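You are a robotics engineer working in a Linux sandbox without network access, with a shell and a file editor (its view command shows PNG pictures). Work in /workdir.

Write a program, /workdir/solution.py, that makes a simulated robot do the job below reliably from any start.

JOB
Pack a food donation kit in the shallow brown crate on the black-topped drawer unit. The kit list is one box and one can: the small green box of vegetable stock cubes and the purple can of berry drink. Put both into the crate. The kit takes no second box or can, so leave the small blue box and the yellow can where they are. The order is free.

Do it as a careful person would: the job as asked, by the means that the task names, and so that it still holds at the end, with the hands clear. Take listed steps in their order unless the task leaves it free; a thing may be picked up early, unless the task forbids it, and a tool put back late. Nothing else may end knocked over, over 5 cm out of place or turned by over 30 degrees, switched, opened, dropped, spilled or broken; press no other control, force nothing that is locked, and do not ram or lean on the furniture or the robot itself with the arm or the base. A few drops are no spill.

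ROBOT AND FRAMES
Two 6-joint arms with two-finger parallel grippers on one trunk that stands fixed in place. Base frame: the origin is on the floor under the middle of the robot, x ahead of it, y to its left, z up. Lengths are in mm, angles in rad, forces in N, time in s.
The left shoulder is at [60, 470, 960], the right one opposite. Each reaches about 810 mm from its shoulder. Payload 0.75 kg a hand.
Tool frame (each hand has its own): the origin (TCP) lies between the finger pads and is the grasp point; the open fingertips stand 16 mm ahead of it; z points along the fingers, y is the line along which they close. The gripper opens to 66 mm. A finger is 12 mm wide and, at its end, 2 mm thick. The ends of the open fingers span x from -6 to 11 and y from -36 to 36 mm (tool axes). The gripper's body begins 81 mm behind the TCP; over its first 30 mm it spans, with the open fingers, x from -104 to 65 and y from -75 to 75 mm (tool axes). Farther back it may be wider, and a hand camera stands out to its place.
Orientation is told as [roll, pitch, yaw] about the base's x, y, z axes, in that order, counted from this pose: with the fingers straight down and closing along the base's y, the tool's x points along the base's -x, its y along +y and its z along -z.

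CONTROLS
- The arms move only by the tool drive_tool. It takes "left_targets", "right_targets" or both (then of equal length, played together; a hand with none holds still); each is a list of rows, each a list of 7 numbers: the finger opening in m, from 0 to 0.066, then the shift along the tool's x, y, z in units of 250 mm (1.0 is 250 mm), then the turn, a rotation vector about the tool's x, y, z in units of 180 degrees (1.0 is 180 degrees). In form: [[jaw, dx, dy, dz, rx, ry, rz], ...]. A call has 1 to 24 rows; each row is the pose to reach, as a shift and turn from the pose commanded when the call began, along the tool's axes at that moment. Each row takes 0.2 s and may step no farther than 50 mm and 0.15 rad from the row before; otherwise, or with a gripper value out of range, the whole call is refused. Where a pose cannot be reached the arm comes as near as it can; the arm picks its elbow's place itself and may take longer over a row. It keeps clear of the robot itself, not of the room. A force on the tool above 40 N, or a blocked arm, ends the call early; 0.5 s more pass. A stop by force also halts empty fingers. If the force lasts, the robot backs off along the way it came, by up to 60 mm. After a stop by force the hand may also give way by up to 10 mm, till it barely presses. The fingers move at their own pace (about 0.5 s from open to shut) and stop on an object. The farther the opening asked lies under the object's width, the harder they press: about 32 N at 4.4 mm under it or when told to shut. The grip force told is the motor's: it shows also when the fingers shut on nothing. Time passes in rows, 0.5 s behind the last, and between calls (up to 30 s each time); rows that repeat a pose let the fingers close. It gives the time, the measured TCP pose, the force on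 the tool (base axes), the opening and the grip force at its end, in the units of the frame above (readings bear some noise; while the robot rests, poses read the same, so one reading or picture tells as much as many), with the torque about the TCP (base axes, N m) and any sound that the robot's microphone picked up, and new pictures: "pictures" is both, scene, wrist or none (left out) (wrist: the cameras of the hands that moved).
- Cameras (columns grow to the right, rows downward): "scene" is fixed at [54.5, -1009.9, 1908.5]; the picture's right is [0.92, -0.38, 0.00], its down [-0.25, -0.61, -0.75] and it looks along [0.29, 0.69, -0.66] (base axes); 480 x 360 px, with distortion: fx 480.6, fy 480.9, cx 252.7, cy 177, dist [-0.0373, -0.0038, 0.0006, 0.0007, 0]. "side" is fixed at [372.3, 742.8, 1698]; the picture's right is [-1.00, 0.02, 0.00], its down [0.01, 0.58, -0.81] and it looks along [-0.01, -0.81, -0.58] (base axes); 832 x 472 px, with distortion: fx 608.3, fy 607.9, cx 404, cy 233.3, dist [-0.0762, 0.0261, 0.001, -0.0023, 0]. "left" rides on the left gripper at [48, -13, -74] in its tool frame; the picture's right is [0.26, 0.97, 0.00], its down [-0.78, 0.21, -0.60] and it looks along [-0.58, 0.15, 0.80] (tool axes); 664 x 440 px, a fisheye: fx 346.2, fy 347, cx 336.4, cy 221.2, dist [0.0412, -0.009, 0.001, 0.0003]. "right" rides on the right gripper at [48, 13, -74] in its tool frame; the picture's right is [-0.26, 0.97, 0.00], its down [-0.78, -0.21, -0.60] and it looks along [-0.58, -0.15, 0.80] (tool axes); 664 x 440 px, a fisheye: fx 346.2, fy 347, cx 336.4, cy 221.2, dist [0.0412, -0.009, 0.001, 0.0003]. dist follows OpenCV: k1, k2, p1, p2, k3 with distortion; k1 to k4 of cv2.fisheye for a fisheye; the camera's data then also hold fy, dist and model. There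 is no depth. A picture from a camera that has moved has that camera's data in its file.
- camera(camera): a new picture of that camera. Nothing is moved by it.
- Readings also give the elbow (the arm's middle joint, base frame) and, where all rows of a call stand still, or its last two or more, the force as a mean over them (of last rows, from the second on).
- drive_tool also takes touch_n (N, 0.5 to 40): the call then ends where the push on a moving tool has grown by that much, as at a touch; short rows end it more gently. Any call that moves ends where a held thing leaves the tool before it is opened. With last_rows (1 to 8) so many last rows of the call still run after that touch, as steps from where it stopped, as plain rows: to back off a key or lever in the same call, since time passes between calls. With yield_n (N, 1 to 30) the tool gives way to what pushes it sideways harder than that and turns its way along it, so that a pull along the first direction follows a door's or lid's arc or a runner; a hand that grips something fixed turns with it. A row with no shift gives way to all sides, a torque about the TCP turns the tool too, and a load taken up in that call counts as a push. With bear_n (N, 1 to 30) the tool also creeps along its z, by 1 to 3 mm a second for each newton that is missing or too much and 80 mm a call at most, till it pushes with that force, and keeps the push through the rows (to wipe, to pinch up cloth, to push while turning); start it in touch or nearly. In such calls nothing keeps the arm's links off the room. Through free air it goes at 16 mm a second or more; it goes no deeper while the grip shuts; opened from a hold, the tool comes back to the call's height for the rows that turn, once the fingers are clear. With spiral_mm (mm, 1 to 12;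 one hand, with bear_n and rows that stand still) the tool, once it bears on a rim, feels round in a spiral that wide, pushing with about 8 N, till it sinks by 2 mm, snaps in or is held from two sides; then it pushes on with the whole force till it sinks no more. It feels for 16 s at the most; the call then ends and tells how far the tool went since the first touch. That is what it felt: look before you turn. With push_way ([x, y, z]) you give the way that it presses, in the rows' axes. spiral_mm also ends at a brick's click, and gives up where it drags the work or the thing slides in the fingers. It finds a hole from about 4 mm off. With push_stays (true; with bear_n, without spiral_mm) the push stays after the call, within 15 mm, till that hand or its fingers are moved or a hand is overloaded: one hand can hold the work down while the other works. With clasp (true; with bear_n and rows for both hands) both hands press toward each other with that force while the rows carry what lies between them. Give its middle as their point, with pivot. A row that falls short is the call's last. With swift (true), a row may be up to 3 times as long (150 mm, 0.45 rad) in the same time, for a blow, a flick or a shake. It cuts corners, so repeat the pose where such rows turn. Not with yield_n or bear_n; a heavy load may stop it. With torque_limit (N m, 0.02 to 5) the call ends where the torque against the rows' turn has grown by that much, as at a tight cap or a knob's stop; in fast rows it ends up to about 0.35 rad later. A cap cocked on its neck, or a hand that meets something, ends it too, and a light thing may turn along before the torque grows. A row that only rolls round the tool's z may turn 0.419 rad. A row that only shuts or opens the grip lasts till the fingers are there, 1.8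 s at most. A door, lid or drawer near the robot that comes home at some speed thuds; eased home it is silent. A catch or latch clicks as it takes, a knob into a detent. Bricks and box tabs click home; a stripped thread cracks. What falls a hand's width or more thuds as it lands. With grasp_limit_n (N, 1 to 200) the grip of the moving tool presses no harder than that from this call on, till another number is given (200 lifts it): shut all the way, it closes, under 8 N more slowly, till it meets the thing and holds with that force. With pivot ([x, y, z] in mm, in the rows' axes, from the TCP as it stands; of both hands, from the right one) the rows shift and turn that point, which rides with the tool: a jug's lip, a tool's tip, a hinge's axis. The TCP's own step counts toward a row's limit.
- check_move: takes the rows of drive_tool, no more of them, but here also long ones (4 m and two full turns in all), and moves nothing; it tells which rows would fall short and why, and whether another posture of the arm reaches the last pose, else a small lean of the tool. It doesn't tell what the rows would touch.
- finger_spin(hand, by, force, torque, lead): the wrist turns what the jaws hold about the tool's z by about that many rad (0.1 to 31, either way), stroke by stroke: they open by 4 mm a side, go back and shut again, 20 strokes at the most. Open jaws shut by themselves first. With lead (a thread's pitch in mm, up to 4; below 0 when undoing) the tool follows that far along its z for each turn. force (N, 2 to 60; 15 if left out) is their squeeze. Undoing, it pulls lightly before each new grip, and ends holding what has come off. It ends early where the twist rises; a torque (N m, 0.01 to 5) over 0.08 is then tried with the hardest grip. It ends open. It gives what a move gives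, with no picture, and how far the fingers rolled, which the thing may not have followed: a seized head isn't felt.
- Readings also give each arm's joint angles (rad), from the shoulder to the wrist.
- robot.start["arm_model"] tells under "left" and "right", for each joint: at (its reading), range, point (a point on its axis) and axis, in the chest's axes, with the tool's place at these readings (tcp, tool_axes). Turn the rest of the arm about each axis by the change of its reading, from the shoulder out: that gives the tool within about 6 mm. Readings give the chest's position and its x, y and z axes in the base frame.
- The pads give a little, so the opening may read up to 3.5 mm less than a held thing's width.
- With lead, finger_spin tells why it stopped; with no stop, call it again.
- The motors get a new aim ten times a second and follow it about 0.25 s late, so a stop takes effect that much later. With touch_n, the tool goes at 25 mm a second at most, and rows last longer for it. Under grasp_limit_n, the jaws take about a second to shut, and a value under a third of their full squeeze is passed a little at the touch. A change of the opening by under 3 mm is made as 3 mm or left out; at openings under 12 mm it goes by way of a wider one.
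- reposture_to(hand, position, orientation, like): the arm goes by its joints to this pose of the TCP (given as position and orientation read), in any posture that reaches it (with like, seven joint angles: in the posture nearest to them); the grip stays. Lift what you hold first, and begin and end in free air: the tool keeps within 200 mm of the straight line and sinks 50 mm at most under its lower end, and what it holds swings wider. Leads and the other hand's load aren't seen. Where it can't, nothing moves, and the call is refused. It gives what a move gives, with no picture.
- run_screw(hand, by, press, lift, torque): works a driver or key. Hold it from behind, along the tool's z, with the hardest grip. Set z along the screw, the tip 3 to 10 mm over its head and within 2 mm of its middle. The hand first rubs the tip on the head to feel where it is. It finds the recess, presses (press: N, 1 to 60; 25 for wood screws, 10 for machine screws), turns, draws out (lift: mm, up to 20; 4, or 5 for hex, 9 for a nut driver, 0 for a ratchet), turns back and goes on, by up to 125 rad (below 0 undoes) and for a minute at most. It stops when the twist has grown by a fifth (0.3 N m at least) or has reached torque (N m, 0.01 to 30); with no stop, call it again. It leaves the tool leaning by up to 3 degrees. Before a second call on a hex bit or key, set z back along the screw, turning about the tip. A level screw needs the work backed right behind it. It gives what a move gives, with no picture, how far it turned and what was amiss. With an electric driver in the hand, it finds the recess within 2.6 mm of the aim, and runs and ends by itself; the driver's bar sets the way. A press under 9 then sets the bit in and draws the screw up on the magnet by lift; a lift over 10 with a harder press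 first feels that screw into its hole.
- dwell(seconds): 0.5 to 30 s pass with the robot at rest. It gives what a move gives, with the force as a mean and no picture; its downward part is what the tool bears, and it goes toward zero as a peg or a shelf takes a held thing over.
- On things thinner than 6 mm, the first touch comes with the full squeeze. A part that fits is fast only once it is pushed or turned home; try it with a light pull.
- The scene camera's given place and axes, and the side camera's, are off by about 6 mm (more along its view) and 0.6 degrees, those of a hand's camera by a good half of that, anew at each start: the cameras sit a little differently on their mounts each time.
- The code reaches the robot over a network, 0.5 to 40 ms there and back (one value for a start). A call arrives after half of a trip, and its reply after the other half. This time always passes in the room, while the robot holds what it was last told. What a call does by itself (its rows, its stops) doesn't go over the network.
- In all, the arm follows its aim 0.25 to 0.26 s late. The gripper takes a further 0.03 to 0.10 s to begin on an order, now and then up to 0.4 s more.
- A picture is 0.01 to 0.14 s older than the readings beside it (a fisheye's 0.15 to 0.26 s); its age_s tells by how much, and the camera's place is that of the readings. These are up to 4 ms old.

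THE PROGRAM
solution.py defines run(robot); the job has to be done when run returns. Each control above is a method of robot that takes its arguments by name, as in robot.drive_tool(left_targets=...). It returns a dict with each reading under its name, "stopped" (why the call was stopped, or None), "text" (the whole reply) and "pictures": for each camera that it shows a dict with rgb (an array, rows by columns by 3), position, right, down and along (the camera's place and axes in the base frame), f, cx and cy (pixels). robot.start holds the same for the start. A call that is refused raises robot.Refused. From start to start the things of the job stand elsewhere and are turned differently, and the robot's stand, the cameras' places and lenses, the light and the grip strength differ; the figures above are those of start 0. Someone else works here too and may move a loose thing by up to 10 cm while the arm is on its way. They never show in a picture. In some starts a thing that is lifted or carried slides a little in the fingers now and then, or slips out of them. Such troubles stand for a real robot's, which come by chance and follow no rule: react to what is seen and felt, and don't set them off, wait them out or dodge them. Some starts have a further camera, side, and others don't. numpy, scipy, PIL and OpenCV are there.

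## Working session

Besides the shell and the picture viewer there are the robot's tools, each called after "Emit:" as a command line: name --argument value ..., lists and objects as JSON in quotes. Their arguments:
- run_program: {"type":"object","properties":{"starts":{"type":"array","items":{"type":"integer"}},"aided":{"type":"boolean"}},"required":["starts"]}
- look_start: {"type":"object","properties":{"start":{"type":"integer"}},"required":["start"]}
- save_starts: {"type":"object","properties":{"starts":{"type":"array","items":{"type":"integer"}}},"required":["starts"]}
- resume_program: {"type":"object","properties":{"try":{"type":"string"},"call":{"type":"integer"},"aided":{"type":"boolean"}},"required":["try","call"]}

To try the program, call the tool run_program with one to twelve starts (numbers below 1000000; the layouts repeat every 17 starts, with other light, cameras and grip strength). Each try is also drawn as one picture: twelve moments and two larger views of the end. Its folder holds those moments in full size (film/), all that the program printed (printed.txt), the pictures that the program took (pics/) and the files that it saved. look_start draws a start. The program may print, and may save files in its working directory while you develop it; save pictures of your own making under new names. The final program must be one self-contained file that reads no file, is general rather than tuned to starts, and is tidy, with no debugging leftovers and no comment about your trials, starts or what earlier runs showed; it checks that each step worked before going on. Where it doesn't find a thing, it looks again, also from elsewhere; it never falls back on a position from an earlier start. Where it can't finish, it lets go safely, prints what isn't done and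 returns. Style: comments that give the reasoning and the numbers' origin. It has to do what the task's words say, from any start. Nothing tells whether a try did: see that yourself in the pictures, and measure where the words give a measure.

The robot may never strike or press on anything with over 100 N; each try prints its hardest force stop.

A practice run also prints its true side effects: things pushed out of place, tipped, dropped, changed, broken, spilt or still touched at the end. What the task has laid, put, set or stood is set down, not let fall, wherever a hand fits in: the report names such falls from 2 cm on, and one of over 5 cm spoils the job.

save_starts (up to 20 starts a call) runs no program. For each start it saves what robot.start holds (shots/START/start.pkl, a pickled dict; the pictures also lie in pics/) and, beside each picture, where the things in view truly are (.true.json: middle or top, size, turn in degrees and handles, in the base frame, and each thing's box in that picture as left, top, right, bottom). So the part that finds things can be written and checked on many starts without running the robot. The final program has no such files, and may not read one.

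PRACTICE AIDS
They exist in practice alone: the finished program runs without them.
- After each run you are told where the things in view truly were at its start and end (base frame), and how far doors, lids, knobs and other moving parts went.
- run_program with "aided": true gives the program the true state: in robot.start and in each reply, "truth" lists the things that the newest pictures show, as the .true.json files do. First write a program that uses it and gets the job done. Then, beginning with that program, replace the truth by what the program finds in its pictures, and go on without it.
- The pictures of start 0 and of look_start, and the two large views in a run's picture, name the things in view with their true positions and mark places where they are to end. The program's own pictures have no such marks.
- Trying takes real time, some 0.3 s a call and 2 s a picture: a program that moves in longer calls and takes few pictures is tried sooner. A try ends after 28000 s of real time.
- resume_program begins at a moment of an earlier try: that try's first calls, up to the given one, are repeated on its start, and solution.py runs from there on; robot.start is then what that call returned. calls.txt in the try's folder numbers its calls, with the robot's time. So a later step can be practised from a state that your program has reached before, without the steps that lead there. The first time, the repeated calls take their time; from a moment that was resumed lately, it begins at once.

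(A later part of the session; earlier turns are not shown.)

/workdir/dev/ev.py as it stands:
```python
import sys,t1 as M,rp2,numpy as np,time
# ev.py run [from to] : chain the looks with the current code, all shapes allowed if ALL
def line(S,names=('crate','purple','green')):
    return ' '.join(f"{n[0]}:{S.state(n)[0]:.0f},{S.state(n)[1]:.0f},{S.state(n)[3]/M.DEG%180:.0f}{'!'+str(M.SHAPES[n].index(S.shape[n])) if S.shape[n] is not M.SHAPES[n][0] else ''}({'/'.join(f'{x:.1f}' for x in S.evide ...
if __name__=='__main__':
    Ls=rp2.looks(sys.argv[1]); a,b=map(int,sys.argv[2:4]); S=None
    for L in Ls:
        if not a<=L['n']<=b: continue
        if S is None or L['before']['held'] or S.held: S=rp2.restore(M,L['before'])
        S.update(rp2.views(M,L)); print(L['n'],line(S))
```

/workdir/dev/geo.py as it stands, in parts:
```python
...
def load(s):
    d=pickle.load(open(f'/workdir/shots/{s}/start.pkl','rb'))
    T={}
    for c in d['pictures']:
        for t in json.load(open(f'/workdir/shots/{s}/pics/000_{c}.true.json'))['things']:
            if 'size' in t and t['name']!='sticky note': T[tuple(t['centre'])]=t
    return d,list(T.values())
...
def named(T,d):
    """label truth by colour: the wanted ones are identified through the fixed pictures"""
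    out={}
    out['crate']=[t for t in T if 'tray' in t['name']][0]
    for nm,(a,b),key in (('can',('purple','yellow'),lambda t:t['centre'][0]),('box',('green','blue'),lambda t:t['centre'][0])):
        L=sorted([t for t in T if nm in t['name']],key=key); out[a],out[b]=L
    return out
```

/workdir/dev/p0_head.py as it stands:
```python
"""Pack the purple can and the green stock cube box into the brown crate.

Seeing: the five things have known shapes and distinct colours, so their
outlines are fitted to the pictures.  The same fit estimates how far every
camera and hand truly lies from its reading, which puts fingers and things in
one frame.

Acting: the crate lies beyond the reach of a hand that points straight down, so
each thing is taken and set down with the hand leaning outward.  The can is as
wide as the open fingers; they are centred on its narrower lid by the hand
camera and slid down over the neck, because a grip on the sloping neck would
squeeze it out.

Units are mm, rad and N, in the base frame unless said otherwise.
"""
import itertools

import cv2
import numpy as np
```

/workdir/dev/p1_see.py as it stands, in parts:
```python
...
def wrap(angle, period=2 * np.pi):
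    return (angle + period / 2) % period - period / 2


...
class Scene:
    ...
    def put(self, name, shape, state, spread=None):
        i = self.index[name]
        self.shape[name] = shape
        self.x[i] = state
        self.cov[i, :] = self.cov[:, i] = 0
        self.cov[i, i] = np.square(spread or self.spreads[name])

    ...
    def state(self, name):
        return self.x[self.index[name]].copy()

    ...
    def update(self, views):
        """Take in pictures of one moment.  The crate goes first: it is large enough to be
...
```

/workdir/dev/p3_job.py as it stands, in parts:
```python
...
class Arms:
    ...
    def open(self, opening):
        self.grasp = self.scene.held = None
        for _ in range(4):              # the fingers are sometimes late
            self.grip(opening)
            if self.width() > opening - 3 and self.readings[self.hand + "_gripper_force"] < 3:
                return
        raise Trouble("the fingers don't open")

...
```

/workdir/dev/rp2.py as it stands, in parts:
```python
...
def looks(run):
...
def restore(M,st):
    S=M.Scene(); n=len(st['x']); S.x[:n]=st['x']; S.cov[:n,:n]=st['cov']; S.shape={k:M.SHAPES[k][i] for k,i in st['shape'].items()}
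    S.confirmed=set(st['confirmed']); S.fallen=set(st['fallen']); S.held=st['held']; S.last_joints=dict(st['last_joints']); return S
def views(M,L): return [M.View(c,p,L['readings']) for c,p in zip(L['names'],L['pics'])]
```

```bash
cd /workdir/dev && cat rp2.py; cat mv.py; cat show.py | head -30; python - <<'E'
import json,glob,numpy as np
for s in range(17):
    f=glob.glob(f'/workdir/shots/{s}/pics/*scene*.true.json')
    T=json.load(open(f[0]))
    if s==0: print(json.dumps(T)[:1500])
E
```

```text
"""looks(run): replay a run with its own solution.py and return per look (state before, views' raw data, call no)."""
import pickle,os,copy,io,contextlib,numpy as np
def looks(run):
    d=f'/workdir/runs/{run}'; cache=d+'/looks.pkl'
    log=pickle.load(open(d+'/log.pkl','rb'))
    if not os.path.exists(cache):
        src=open(d+'/solution.py').read(); noside='NOSIDE = True' in src
        G={}; exec(src.split('# ======== development harness')[0],G)
        class Fake:
            class Refused(Exception): pass
            def __init__(s):
                s.start=dict(log[0][2]); s.n=0
                if noside: s.start['pictures']={k:v for k,v in s.start['pictures'].items() if k!='side'}
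            def __getattr__(s,name):
                def call(**kw):
                    s.n+=1; assert log[s.n][0]==name,(s.n,name); return log[s.n][2]
                return call
        F=Fake(); out=[]; upd=G['Scene'].update
        def snap(S): return dict(x=S.x.copy(),cov=S.cov.copy(),shape={n:G['SHAPES'][n].index(s) for n,s in S.shape.items()},confirmed=set(S.confirmed),fallen=set(S.fallen),held=S.held,last_joints=dict(S.last_joints))
        def u(S,views):
            b=snap(S); upd(S,views); out.append(dict(before=b,after=snap(S),names=[v.name for v in views],n=F.n))
        G['Scene'].update=u
        with contextlib.redirect_stdout(io.StringIO()):
            try: G['run'](F)
            except (AssertionError,IndexError) as e: print('replay ended',e)
        pickle.dump(out,open(cache,'wb'))
    out=pickle.load(open(cache,'rb'))
    for L in out:
        k=len(L['names']); n=L['n']
        if n==0: L['readings']=log[0][2]; L['pics']=[log[0][2]['pictures'][c] for c in L['names']]
        else: L['readings']=log[n-k][2]; L['pics']=[log[n-k+1+i][2]['pictures'][c] for i,c in enumerate(L['names'])]
    return out
def restore(M,st):
    S=M.Scene(); n=len(st['x']); S.x[:n]=st['x']; S.cov[:n,:n]=st['cov']; S.shape={k:M.SHAPES[k][i] for k,i in st['shape'].items()}
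    S.confirmed=set(st['confirmed']); S.fallen=set(st['fallen']); S.held=st['held']; S.last_joints=dict(st['last_joints']); return S
def views(M,L): return [M.View(c,p,L['readings']) for c,p in zip(L['names'],L['pics'])]
import glob,re,numpy as np,os
from geo import load,named
for d in sorted(glob.glob('../runs/0*_start*')):
    if not os.path.exists(d+'/trace.txt') or int(d.split('/')[-1][:3])<8: continue
    s=int(d.split('start')[1]); last={}; held=set()
    try: c=named(*load(s)[::-1])['crate']
    except Exception: c=named(*load(s%17)[::-1])['crate']
    a=np.radians(c['yaw']%180); R=np.array([[np.cos(a),np.sin(a)],[-np.sin(a),np.cos(a)]])
    for l in open(d+'/trace.txt'):
        if 'FAULT' in l or 'left the tool' in l: break
        if 'take/grip' in l: held.add(cur)
        if 'GRASP' in l: cur=l.split()[1][0]
        if 'LOOK' in l:
            for n,x,y,t in re.findall(r'\b([pgyb]):(-?\d+),(-?\d+),(-?\d+)',l):
                p=np.array([x,y,t],float)
                if n in last and n not in held and np.hypot(*(p-last[n])[:2])>22:
                    print(d[8:],n,'from',R@(last[n][:2]-c['centre'][:2]),'to',R@(p[:2]-c['centre'][:2]),round(np.hypot(*(p-last[n])[:2])),'turn',(p[2]-last[n][2]+90)%180-90)
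                last[n]=p
import sys,t1 as M,rp2,cv2,numpy as np
from geo import grid
from ev import line
# show.py run:from:call:cam ...   (from = call at which the chain starts; 'a' = logged state)
ims=[]
for a in sys.argv[1:]:
    run,fr,n,cam=a.split(':'); Ls=rp2.looks(run); L=min(Ls,key=lambda L:abs(L['n']-int(n))); V=rp2.views(M,L)
    if fr=='a': S=rp2.restore(M,L['after'])
    elif fr=='b': S=rp2.restore(M,L['before'])
    else:
        ch=[K for K in Ls if int(fr)<=K['n']<=L['n']]; S=rp2.restore(M,ch[0]['before'])
        for K in ch: S.update(rp2.views(M,K))
        print(line(S))
    i=[v.name[:2] if v.name not in M.HANDS else 'h' for v in V].index(cam); S.mask_robot(V[i])
    im=M.overlay(S,V[i],L['pics'][i]['rgb'],1 if cam=='h' else 3)
    if cam!='h':
        c=(V[i].pixels(S.seen_from(V[i],'purple' if 'purple' in S.shape else 'crate',np.zeros(3)))*3).astype(int); x,y=max(c[0]-332,0),max(c[1]-240,0); im=im[y:y+440,x:x+664]
    o=np.zeros((440,664,3),np.uint8); o[:im.shape[0],:im.shape[1]]=im; cv2.putText(o,a,(5,20),0,.7,(0,255,0),2); ims.append(o)
cv2.imwrite('t.png',grid(ims,2))
{"time_s": 0.0, "things": [{"name": "stock cube box", "centre": [369.0, -260.0, 930.0], "size": [70.0, 30.0, 50.0], "yaw": -84.0, "tilt": 0, "foot_top_z": [905.0, 955.0], "box": [245, 237, 267, 271]}, {"name": "onion tray", "centre": [629.0, -98.0, 940.0], "size": [250.0, 400.0, 70.0], "yaw": 54.0, "tilt": 0, "foot_top_z": [905.0, 975.0], "box": [242, 145, 386, 236]}, {"name": "drink can", "centre": [295.0, -186.0, 962.0], "size": [66.0, 66.0, 115.0], "yaw": -146.0, "tilt": 0, "foot_top_z": [905.0, 1020.0], "box": [206, 211, 232, 255]}, {"name": "stock cube box", "centre": [500.0, -310.0, 930.0], "size": [70.0, 30.0, 50.0], "yaw": -110.0, "tilt": 0, "foot_top_z": [905.0, 955.0], "box":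 [302, 237, 318, 270]}, {"name": "drink can", "centre": [475.0, -423.0, 962.0], "size": [66.0, 66.0, 115.0], "yaw": -143.0, "tilt": 0, "foot_top_z": [905.0, 1020.0], "box": [308, 257, 338, 304]}]}
```

```bash
cd /workdir/dev && cat geo.py | head -60; head -20 t1.py; cat ev.py
```

```text
import numpy as np, cv2, pickle, json
from scipy.spatial.transform import Rotation as Rot
np.set_printoptions(precision=1, suppress=True, linewidth=200)
DOWN = np.diag([-1.0, 1.0, -1.0])
def rpy_to_R(o): return Rot.from_euler('xyz', o).as_matrix() @ DOWN
def camR(p): return np.array([p['right'],p['down'],p['along']]).T
def proj_c(p,X):
    X=np.atleast_2d(X); d=p['dist']
    if p['model']=='fisheye':
        r=np.hypot(X[:,0],X[:,1])+1e-9; th=np.arctan2(r,X[:,2]); t2=th*th
        td=th*(1+t2*(d[0]+t2*(d[1]+t2*(d[2]+t2*d[3]))))
        x=X[:,0]/r*td; y=X[:,1]/r*td
    else:
        a=X[:,0]/X[:,2]; b=X[:,1]/X[:,2]; r2=a*a+b*b; k=1+r2*(d[0]+r2*(d[1]+r2*d[4]))
        x=a*k+2*d[2]*a*b+d[3]*(r2+2*a*a); y=b*k+d[2]*(r2+2*b*b)+2*d[3]*a*b
    return np.c_[x*p['f']+p['cx'],y*p['fy']+p['cy']]
def proj(p,X): return proj_c(p,(np.atleast_2d(X)-p['position'])@camR(p))
def wire(t):
    c=np.array(t['centre'],float); s=np.array(t['size'])/2; out=[]
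    c[2]=t['foot_top_z'][0]+s[2]
    if 'can' in t['name']:
        a=np.linspace(0,2*np.pi,40)
        for r,z in ((27,57.5),(33,41),(33,-50)): out.append(c+np.c_[r*np.cos(a),r*np.sin(a),z+0*a])
        return out
    R=Rot.from_euler('z',t['yaw'],degrees=True).as_matrix()
    C=[np.array([x,y,z])*s for x in(-1,1) for y in(-1,1) for z in(-1,1)]
    for i in range(8):
        for j in range(i):
            if bin(i^j).count('1')==1: out.append(c+np.linspace(C[i],C[j],12)@R.T)
    return out
def draw(p,things,sc=1,col=(0,255,255)):
    im=cv2.resize(p['rgb'][:,:,::-1].copy(),None,fx=sc,fy=sc,interpolation=cv2.INTER_CUBIC)
    for t in things:
        if 'size' not in t or t['name']=='sticky note': continue
        for w in wire(t):
            cv2.polylines(im,[(((proj(p,w)+.5)*sc-.5)*16).astype(np.int32)],False,col,1,cv2.LINE_AA,4)
    return im
def load(s):
    d=pickle.load(open(f'/workdir/shots/{s}/start.pkl','rb'))
    T={}
    for c in d['pictures']:
        for t in json.load(open(f'/workdir/shots/{s}/pics/000_{c}.true.json'))['things']:
            if 'size' in t and t['name']!='sticky note': T[tuple(t['centre'])]=t
    return d,list(T.values())
def grid(ims,n):
    H=max(i.shape[0] for i in ims);W=max(i.shape[1] for i in ims)
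    M=np.zeros((H*((len(ims)+n-1)//n),W*n,3),np.uint8)
    for k,i in enumerate(ims): M[k//n*H:k//n*H+i.shape[0],k%n*W:k%n*W+i.shape[1]]=i
    return M
def named(T,d):
    """label truth by colour: the wanted ones are identified through the fixed pictures"""
    out={}
    out['crate']=[t for t in T if 'tray' in t['name']][0]
    for nm,(a,b),key in (('can',('purple','yellow'),lambda t:t['centre'][0]),('box',('green','blue'),lambda t:t['centre'][0])):
        L=sorted([t for t in T if nm in t['name']],key=key); out[a],out[b]=L
    return out
import sys,time
from geo import load,named,grid,np,cv2
exec(open('p0_head.py').read()+open('p1_see.py').read()+open('p2_kin.py').read())
def overlay(S,v,rgb,sc=1):
    im=cv2.resize(rgb[:,:,::-1].copy(),None,fx=sc,fy=sc,interpolation=cv2.INTER_CUBIC)
    for c in cv2.findContours(v.hidden,cv2.RETR_LIST,cv2.CHAIN_APPROX_NONE)[0]: cv2.polylines(im,[(c*sc).astype(np.int32)],True,(255,128,0),1)
    for n in list(S.shape)+([-1,1] if v.name in HANDS else []):
        m,o=S.to_camera(v,n)
        P=v.pixels((S.shape[n].outline(-o@m.T)[0] if n in S.shape else PAD_EDGE)@m+o)
        for q in P:
            if np.abs(q).max()<2000: cv2.circle(im,tuple((((q+.5)*sc-.5)*16).astype(int)),16,(0,0,255) if n!='crate' else (0,255,255),-1,cv2.LINE_AA,4)
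    return im
def errs(S,N):
    out=[]
    for n in THINGS:
        if n not in S.shape: out.append(f'{n[0]}:--------'); continue
        s=S.state(n); t=N[n]; e=s[:2]-t['centre'][:2]
        out.append(f"{n[0]}:{e[0]:4.0f}{e[1]:4.0f}"+('' if n in('purple','yellow') else f"{wrap(s[3]/DEG-t['yaw'],180):4.0f}d")+('' if S.shape[n] is SHAPES[n][0] else '!!')+f"({sum(S.evidence[n].values()):.1f})")
    return ' '.join(out)
if __name__=='__main__':
import sys,t1 as M,rp2,numpy as np,time
# ev.py run [from to] : chain the looks with the current code, all shapes allowed if ALL
def line(S,names=('crate','purple','green')):
    return ' '.join(f"{n[0]}:{S.state(n)[0]:.0f},{S.state(n)[1]:.0f},{S.state(n)[3]/M.DEG%180:.0f}{'!'+str(M.SHAPES[n].index(S.shape[n])) if S.shape[n] is not M.SHAPES[n][0] else ''}({'/'.join(f'{x:.1f}' for x in S.evidence[n].values())})" if n in S.shape else n[0]+':-' for n in names)
if __name__=='__main__':
    Ls=rp2.looks(sys.argv[1]); a,b=map(int,sys.argv[2:4]); S=None
    for L in Ls:
        if not a<=L['n']<=b: continue
        if S is None or L['before']['held'] or S.held: S=rp2.restore(M,L['before'])
        S.update(rp2.views(M,L)); print(L['n'],line(S))
```

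```bash
cd /workdir/dev && cat > eby.py <<'E'
"""chain every logged run with the current perception; per look, the error of the bystanders against their true start"""
import sys,glob,t1 as M,rp2,numpy as np
from geo import load,named
for run in sys.argv[1:]:
    s=int(run.split('start')[1]); d,T=load(s); N=named(T,d)
    Ls=rp2.looks(run); S=None; out={'yellow':[],'blue':[]}
    for L in Ls:
        B=rp2.restore(M,L['before'])
        if S is None: S=B
        else:
            S.held=B.held; S.fallen=B.fallen
            for n in ('purple','green'):
                if n in B.shape and B.cov[B.index[n][0],B.index[n][0]]>60: S.put(n,B.shape[n],B.state(n))
        S.update(rp2.views(M,L))
        for n in out:
            if n not in S.shape: out[n].append('-'); continue
            e=np.linalg.norm(S.state(n)[:2]-N[n]['centre'][:2]); t=abs(M.wrap(S.state(n)[3]/M.DEG-N[n]['yaw'],180))
            out[n].append(f"{e:.0f}"+(f"/{t:.0f}" if n=='blue' else '')+('' if n in S.confirmed else '?'))
    print(run,'Y',' '.join(out['yellow'][:14]),'| B',' '.join(out['blue'][:14]),flush=True)
E
R=$(ls ../runs | grep -E '^01[03]'); echo $R | tr ' ' '\n' | xargs -P2 -n4 env OMP_NUM_THREADS=1 python eby.py 2>&1 | cut -c1-220
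```

```text
010_start14 Y 5 5 6 7 8 7 6 6 6 6 6 6 | B 4/1 3/1 3/0 3/0 3/0 4/0 3/0 2/0 3/0 3/0 3/0 2/0
010_start18 Y 18 19 4 4 128 19 2 3 3 - 128? 3 | B 2/0 3/0 2/1 2/2 2/2 2/3 1/0 2/1 2/2 3/3 2/2 2/0
010_start15 Y 7 6 7 7 6 6 7 6 6 6 7 7 7 7 | B 7/1 7/0 6/0 7/1 7/0 7/2 7/2 8/1 8/1 8/1 9/0 9/0 9/1 9/0
010_start19 Y 2? 2 1 2 2 3 3 3 3 2 2 3 3 3 | B 4/0 3/1 3/1 3/0 2/0 3/0 3/0 2/0 3/0 3/1 2/1 2/1 2/1 2/0
010_start16 Y 6 6 6 6 5 5 5 4 4 2 2 2 3 3 | B 3/0 3/1 2/1 3/1 3/0 3/0 3/1 4/2 3/1 2/1 1/1 0/1 2/1 2/0
010_start20 Y 9 9 10 11 11 10 10 11 11 11 11 11 11 11 | B 7/1 7/1 8/0 9/0 9/0 8/0 9/0 9/1 9/1 9/0 9/1 9/1 9/1 9/2
010_start17 Y 5 5 3 3 3 3 5 5 5 - - 20 | B 5/2 4/2 3/2 3/1 4/2 4/2 3/2 4/0 3/1 4/1 5/1 6/1
010_start21 Y 4 5 6 7 7 8 8 8 9 9 10 10 10 11 | B 5/1 4/1 4/1 5/0 5/0 5/0 5/0 5/0 6/0 7/0 7/0 7/0 7/0 8/0
010_start22 Y 4 7 6 6 6 6 7 9 8 10 11 11 | B 4/0 3/0 3/0 4/0 4/0 4/1 3/0 4/1 4/0 5/0 6/1 6/1
010_start23 Y 6 6 7 7 7 6 4 5 5 5 5 5 | B 5/0 3/0 3/0 4/1 4/0 3/0 2/0 2/0 2/0 1/1 0/3 1/0
010_start24 Y 4? 2 2 2 3 3 3 3 3 2 2 2 2 2 | B 4/2? 1/1 2/1 3/0 3/1 4/0 4/0 4/1 4/2 4/1 4/1 4/1 4/1 4/2
010_start25 Y 4 3 3 4 4 5 6 7 7 6 8 9 10 9 | B 3/0 3/1 0/1 3/1 3/1 4/1 4/1 4/1 4/1 3/1 4/0 4/1 5/2 6/1
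013_start10 Y 7 6 6 4 4 2 2 2 2 3 2 1 1 2 | B 7/1? 7/2? 518/66? 7/2 5/3 - 15/13? 33/15? 16/14? 16/14? 17/13? 17/15 17/14 18/14
013_start4 Y 7 9 9 9 8 9 12 12 12 13 14 14 14 14 | B 5/1 4/1 5/1 6/2 5/1 6/2 7/2 8/3 8/4 8/1 9/2 9/3 10/4 10/4
013_start11 Y 4 4 5 6 4 6 7 7 7 5 7 8 8 7 | B 3/3 3/1 3/2 3/2 45/5 48/3 49/3 50/5 50/6 50/5 51/4 57/5 57/5 57/6
013_start12 Y 3 3 3 3 4 4 4 4 4 5 5 4 4 4 | B 4/1 5/2 6/1 6/0 6/2 7/1 7/0 6/2 6/2 6/0 6/0 5/0 6/2 5/0
013_start5 Y 8 8 9 10 10 11 11 10 11 11 10 10 10 10 | B 9/1 7/1 8/1 9/1 9/0 10/0 10/0 10/0 10/1 10/1 10/1 11/0 10/0 10/0
013_start6 Y 3? 2? 3 3 | B 1/1 1/0 1/1 1/1
013_start8 Y 4 3 4 6 7 7 8 8 8 8 9 9 10 10 | B 4/1 4/2 3/2 3/2 37/5 38/5 38/5 36/7 37/7 37/6 37/6 37/7 38/7 40/5
013_start2 Y 8 9 9 10 10 10 10 10 10 10 12 12 10 10 | B 9/0 8/0 8/0 9/1 8/0 9/0 9/1 8/0 9/0 9/0 10/0 10/0 9/0 8/0
```

```bash
cd /workdir/dev && python - <<'E'
import rp2
for r in ('010_start18','013_start10','010_start17'):
    print(r,[(L['n'],''.join(n[:2] for n in L['names'])) for L in rp2.looks(r)][:14])
E
grep LOOK ../runs/010_start18/trace.txt | cut -c1-170 | head -12
```

```text
010_start18 [(0, 'scrile'), (4, 'risc'), (9, 'risc'), (13, 'risc'), (22, 'risc'), (36, 'risc'), (40, 'risc'), (45, 'risc'), (49, 'risc'), (56, 'risc'), (72, 'risc'), (76, 'risc')]
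013_start10 [(0, 'scrile'), (4, 'risc'), (8, 'risc'), (13, 'risc'), (17, 'risc'), (28, 'risc'), (32, 'risc'), (38, 'risc'), (43, 'risc'), (51, 'risc'), (68, 'risc'), (72, 'risc'), (77, 'risc'), (82, 'risc')]
010_start17 [(0, 'scrile'), (4, 'risc'), (9, 'risc'), (14, 'risc'), (24, 'risc'), (41, 'risc'), (45, 'risc'), (50, 'risc'), (54, 'risc'), (61, 'risc'), (78, 'risc'), (82, 'risc')]
    LOOK c:531,-98,42(1.2/0.6/0.0) p:207,-231,-0(0.3/0.0/0.0) g:323,-169,100(0.8/0.8/0.0) y:442,-418,-3(0.8/0.3/0.0) b:396,-313,98(1.1/1.0/0.0) [0. 0. 0.] [0. 0. 0.] [ 3.
    LOOK c:531,-97,42(0.7/1.0) p:222,-231,-2(0.4/0.5) g:324,-168,100(0.9/0.8) y:442,-417,-3(0.5/0.7) b:398,-311,98(1.0/0.9) [ 1.2  2.6 -0.9] [ 1.6 -0.1 -2.5] [ 3.6  3.5 -
    LOOK c:532,-98,42(0.6/1.2) p:222,-231,-6(0.8/0.5) g:324,-169,100(0.5/0.8) y:444,-421,-3(0.8/0.0) b:395,-313,96(1.0/0.7) [ 3.2  0.5 -1.4] [ 0.9 -0.8 -2.2] [ 3.6  3.4 -
    LOOK c:532,-98,42(0.4/1.2) p:222,-231,-6(0.9/0.4) g:324,-169,100(0.2/0.8) y:464,-423,-0(0.2/0.4) b:397,-312,96(1.0/0.3) [ 3.2  1.2 -2.3] [ 0.8 -0.6 -2.8] [ 3.5  3.5 -
    LOOK c:531,-98,42(0.2/1.1) p:564,-136,34(2.6/0.5) g:323,-169,101(0.0/0.8) y:330,-404,0(0.0/0.2) b:397,-312,96(0.0/1.1) [ 2.2  1.8 -2.6] [ 0.6 -0.7 -3.3] [ 3.5  3.5 -0
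    LOOK c:531,-98,42(0.7/1.1) p:564,-134,34(0.8/0.7) g:323,-169,100(0.0/0.8) y:442,-418,0(0.0/0.3) b:397,-313,95(0.0/1.1) [ 0.4  2.2 -0.5] [ 1.5 -0.3 -2.7] [ 3.6  3.5 -0
    LOOK c:531,-98,42(0.8/1.0) p:565,-134,34(1.0/0.0) g:323,-169,101(0.8/0.8) y:445,-418,2(0.4/0.8) b:397,-312,98(1.0/1.1) [ 0.8  3.7 -1. ] [ 1.6 -0.1 -2.3] [ 3.6  3.5 -0
    LOOK c:530,-97,42(0.6/0.9) p:568,-135,35(0.9/0.6) g:323,-168,99(0.8/0.8) y:445,-419,3(0.0/0.8) b:397,-312,97(0.0/1.1) [0.2 3.1 0.3] [ 1.3  0.8 -2. ] [ 3.6  3.5 -0.7]
    LOOK c:531,-97,42(0.4/0.8) p:568,-135,35(0.3/0.3) g:323,-169,99(0.8/0.7) y:444,-419,2(0.0/0.6) b:397,-312,96(0.0/1.1) [1.5 3.  1.3] [ 1.3  0.5 -2. ] [ 3.6  3.5 -0.8]
    LOOK c:531,-97,42(0.4/0.8) p:566,-137,34(0.9/0.7) g:455,-59,47(3.0/0.6) y:324,-393,0(0.0/0.2) b:398,-313,96(0.0/0.9) [0.8 2.6 0.5] [ 1.3 -0.5 -2.5] [ 3.6  3.5 -0.8]
    LOOK c:531,-97,42(0.9/1.0) p:563,-134,30(0.6/0.7) g:456,-57,46(0.6/0.6) y:324,-393,0(0.0/0.1) b:398,-313,97(0.0/1.1) [0.7 3.2 0.2] [ 1.4 -0.3 -2.5] [ 3.5  3.5 -0.9]
    LOOK c:531,-98,42(0.7/0.9) p:566,-133,30(0.9/0.7) g:455,-57,45(0.6/0.6) y:462,-422,-3(0.6/1.0) b:398,-312,98(0.7/1.1) [ 2.6  1.3 -0.2] [ 1.6 -0.3 -2.3] [ 3.5  3.5 -1.
```

```bash
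cd /workdir/dev && python show.py 010_start18:0:22:sc 010_start18:0:13:sc 013_start10:0:8:h 013_start10:0:8:sc 2>&1 | tail -4
```

```text
c:535,-95,42(0.1/1.1) p:- g:326,-167,99(0.0/0.8)
c:535,-95,42(0.3/1.1) p:223,-229,177(0.9/0.5) g:326,-167,99(0.2/0.8)
c:612,-70,48(0.6/0.6) p:280,-242,6(0.5/0.1) g:351,-128,67(0.8/0.4)
c:612,-70,48(0.6/0.6) p:280,-242,6(0.5/0.1) g:351,-128,67(0.8/0.4)
```

View /workdir/dev/t.png

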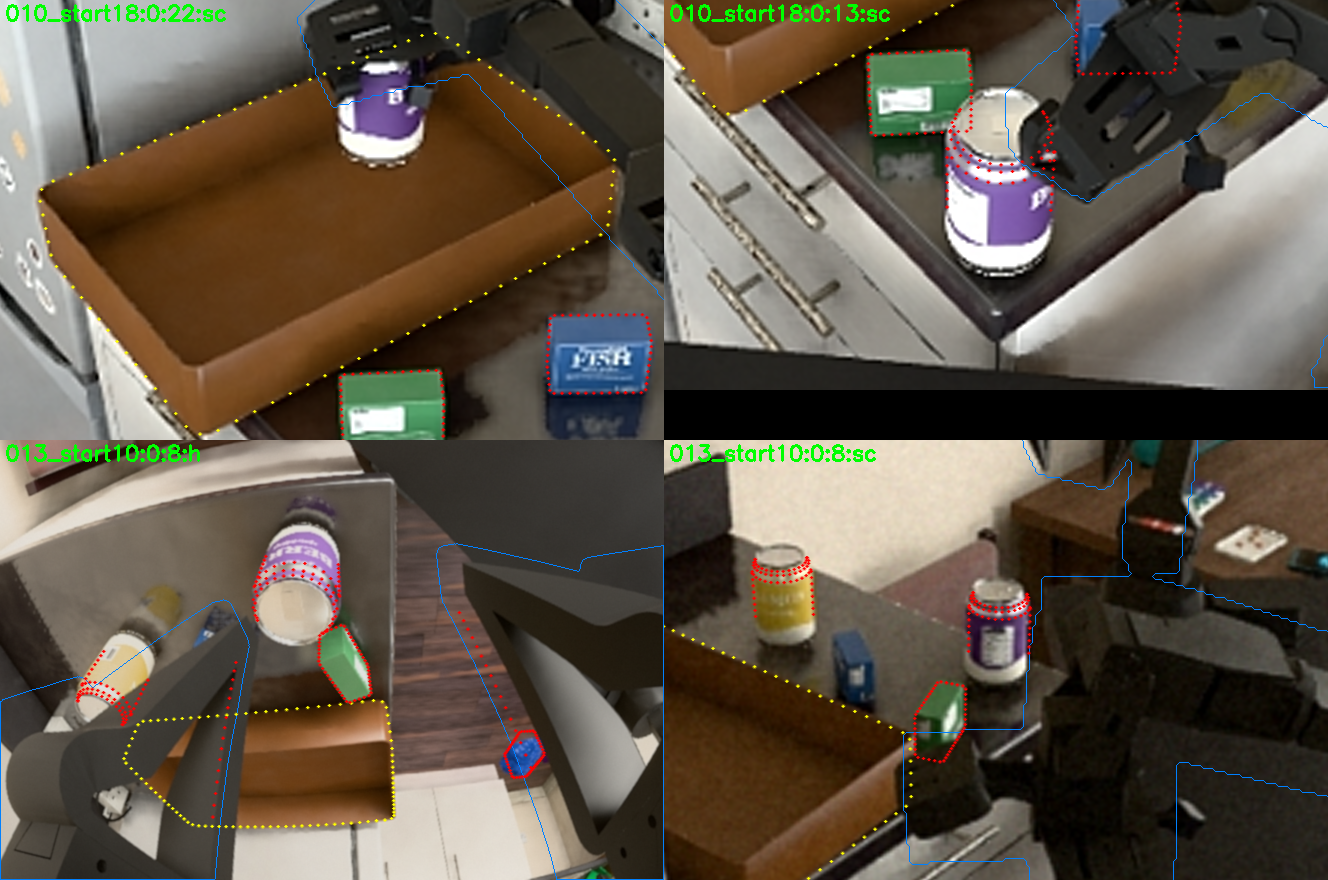

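```bash
cd /workdir/dev && cp p1_see.py p1_see.v5 && cp p2_kin.py p2_kin.v3 && cp p3_job.py p3_job.v3 && cat > ../solution.py <<'E'
import numpy as np
def show(tag,r):
    print(tag,r['t'],r['right_position'],r['right_orientation'],r['stopped'],{k:v for k,v in r.items() if 'reach' in k or 'short' in k})
def run(robot):
    show('start',robot.start)
    r=robot.drive_tool(right_targets=[[0.066,0,0,-0.04*i,0,0,0] for i in range(1,3)]); show('up20',r)
    r=robot.drive_tool(right_targets=[[0.066,0,0,-0.12*i,0,0,0] for i in range(1,10)]+[[0.066,0,0,-0.12*i,0,0,0] for i in range(8,0,-1)]); show('far up and back',r); print(r['text'][:700])
    r=robot.drive_tool(right_targets=[[0.066,0,0,0,0,0,0]]*3); show('still',r)
    r=robot.drive_tool(right_targets=[[0.066,0,0,0.12*i,0,0,0] for i in range(1,3)]); show('down60',r)
    r=robot.drive_tool(right_targets=[[0.066,0,0,-0.12*i,0,0,0] for i in range(1,10)]); show('far up',r)
    r=robot.reposture_to(hand='right',position=r['right_position'],orientation=r['right_orientation'],like=r['right_joint angles']); show('reposture',r); print(r['text'][:500])
    r=robot.drive_tool(right_targets=[[0.066,0,0,0.12*i,0,0,0] for i in range(1,3)]); show('down60',r)
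E
```

```text
(no output)
```

Emit:
run_program --starts '[0]'

```text
start 0: the program ran to its end; ended at 7 s after 7 calls; force stops 0; side effects: none; picture: runs/014_start0/film.png
truly, at the start (base frame, mm): stock cube box middle [369.0, -260.0, 930.0], turned -84.0 degrees; onion tray middle [629.0, -98.0, 940.0], turned 54.0 degrees; drink can middle [295.0, -186.0, 962.0], turned -146.0 degrees; stock cube box middle [500.0, -310.0, 930.0], turned -110.0 degrees; drink can middle [475.0, -423.0, 962.0], turned -143.0 degrees
truly, at the end (base frame, mm): stock cube box middle [369.0, -260.0, 930.0], turned -84.0 degrees; onion tray middle [629.0, -98.0, 940.0], turned 54.0 degrees; drink can middle [295.0, -186.0, 962.0], turned -146.0 degrees; stock cube box middle [500.0, -310.0, 930.0], turned -110.0 degrees; drink can middle [475.0, -423.0, 962.0], turned -143.0 degrees
start 0.0 [271.0, -228.6, 1162.8] [-0.007, 0.006, 0.0] None {}
up20 1.0 [270.1, -230.1, 1183.1] [0.0, -0.002, 0.0] None {}
far up and back 1.9 [269.1, -230.2, 1232.0] [0.0, -0.002, 0.002] None {'right hand out of reach, approached as far as the arm can': 'row 2 (row 2: joint 5 at its end (1 is at the shoulder); short by 12.0 mm and 0.0 rad)'}
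t: 1.9
left_position: [300.2, 470.6, 1159.2]
left_orientation: [-0.002, 0.007, 0.0]
left_wrist_force: [-0.1, -1.4, -2.8]
left_wrist_torque: [0.13, -0.31, 0.08]
left_grip_width: 65.9
left_gripper_force: 0.1
left_joint angles: [-0.003, -0.335, 0.0, 1.58, 0.002, 1.906, -0.005]
left_elbow: [17.1, 470.0, 1263.0]
right_position: [269.1, -230.2, 1232.0]
right_orientation: [0.0, -0.002, 0.002]
right_wrist_force: [-9.3, -10.7, -16.8]
right_wrist_torque: [0.29, -0.18, 0.08]
right_grip_width: 65.9
right_gripper_force: 0.0
right_joint angles: [0.855, 0.049, 0.0, 0.901, -0.002, 2.192, 0.852]
right_elbow: [108.9, -413.9, 1257.0]
right hand out of reach, approached as far as the arm can: row 2 (row 2: join
still 3.0 [269.1, -230.2, 1232.3] [0.0, -0.002, 0.002] None {}
down60 4.0 [272.4, -224.0, 1166.4] [-0.019, 0.016, 0.002] None {}
far up 5.1 [266.7, -230.4, 1232.9] [0.0, -0.002, 0.002] None {'right hand out of reach, approached as far as the arm can': 'row 3 (row 3: joint 5 at its end (1 is at the shoulder); short by 28.0 mm and 0.0 rad)'}
reposture 5.8 [266.8, -230.3, 1232.8] [0.0, -0.002, 0.002] None {}
t: 5.8
left_position: [300.1, 470.7, 1159.3]
left_orientation: [-0.002, 0.007, 0.0]
left_wrist_force: [-1.0, -0.1, -1.6]
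left_wrist_torque: [0.1, -0.26, 0.04]
left_grip_width: 65.9
left_gripper_force: 0.1
left_joint angles: [-0.005, -0.335, 0.0, 1.58, 0.002, 1.906, -0.005]
left_elbow: [18.0, 470.0, 1263.0]
right_position: [266.8, -230.3, 1232.8]
right_orientation: [0.0, -0.002, 0.002]
right_wrist_force: [-0.2, -0.5, 3.8]
right_wrist_torque: [0.02, -0.04, 0.01]
right_grip_width: 65.9
right_grippe
down60 6.8 [270.9, -225.4, 1166.4] [-0.026, 0.021, 0.002] None {}
```

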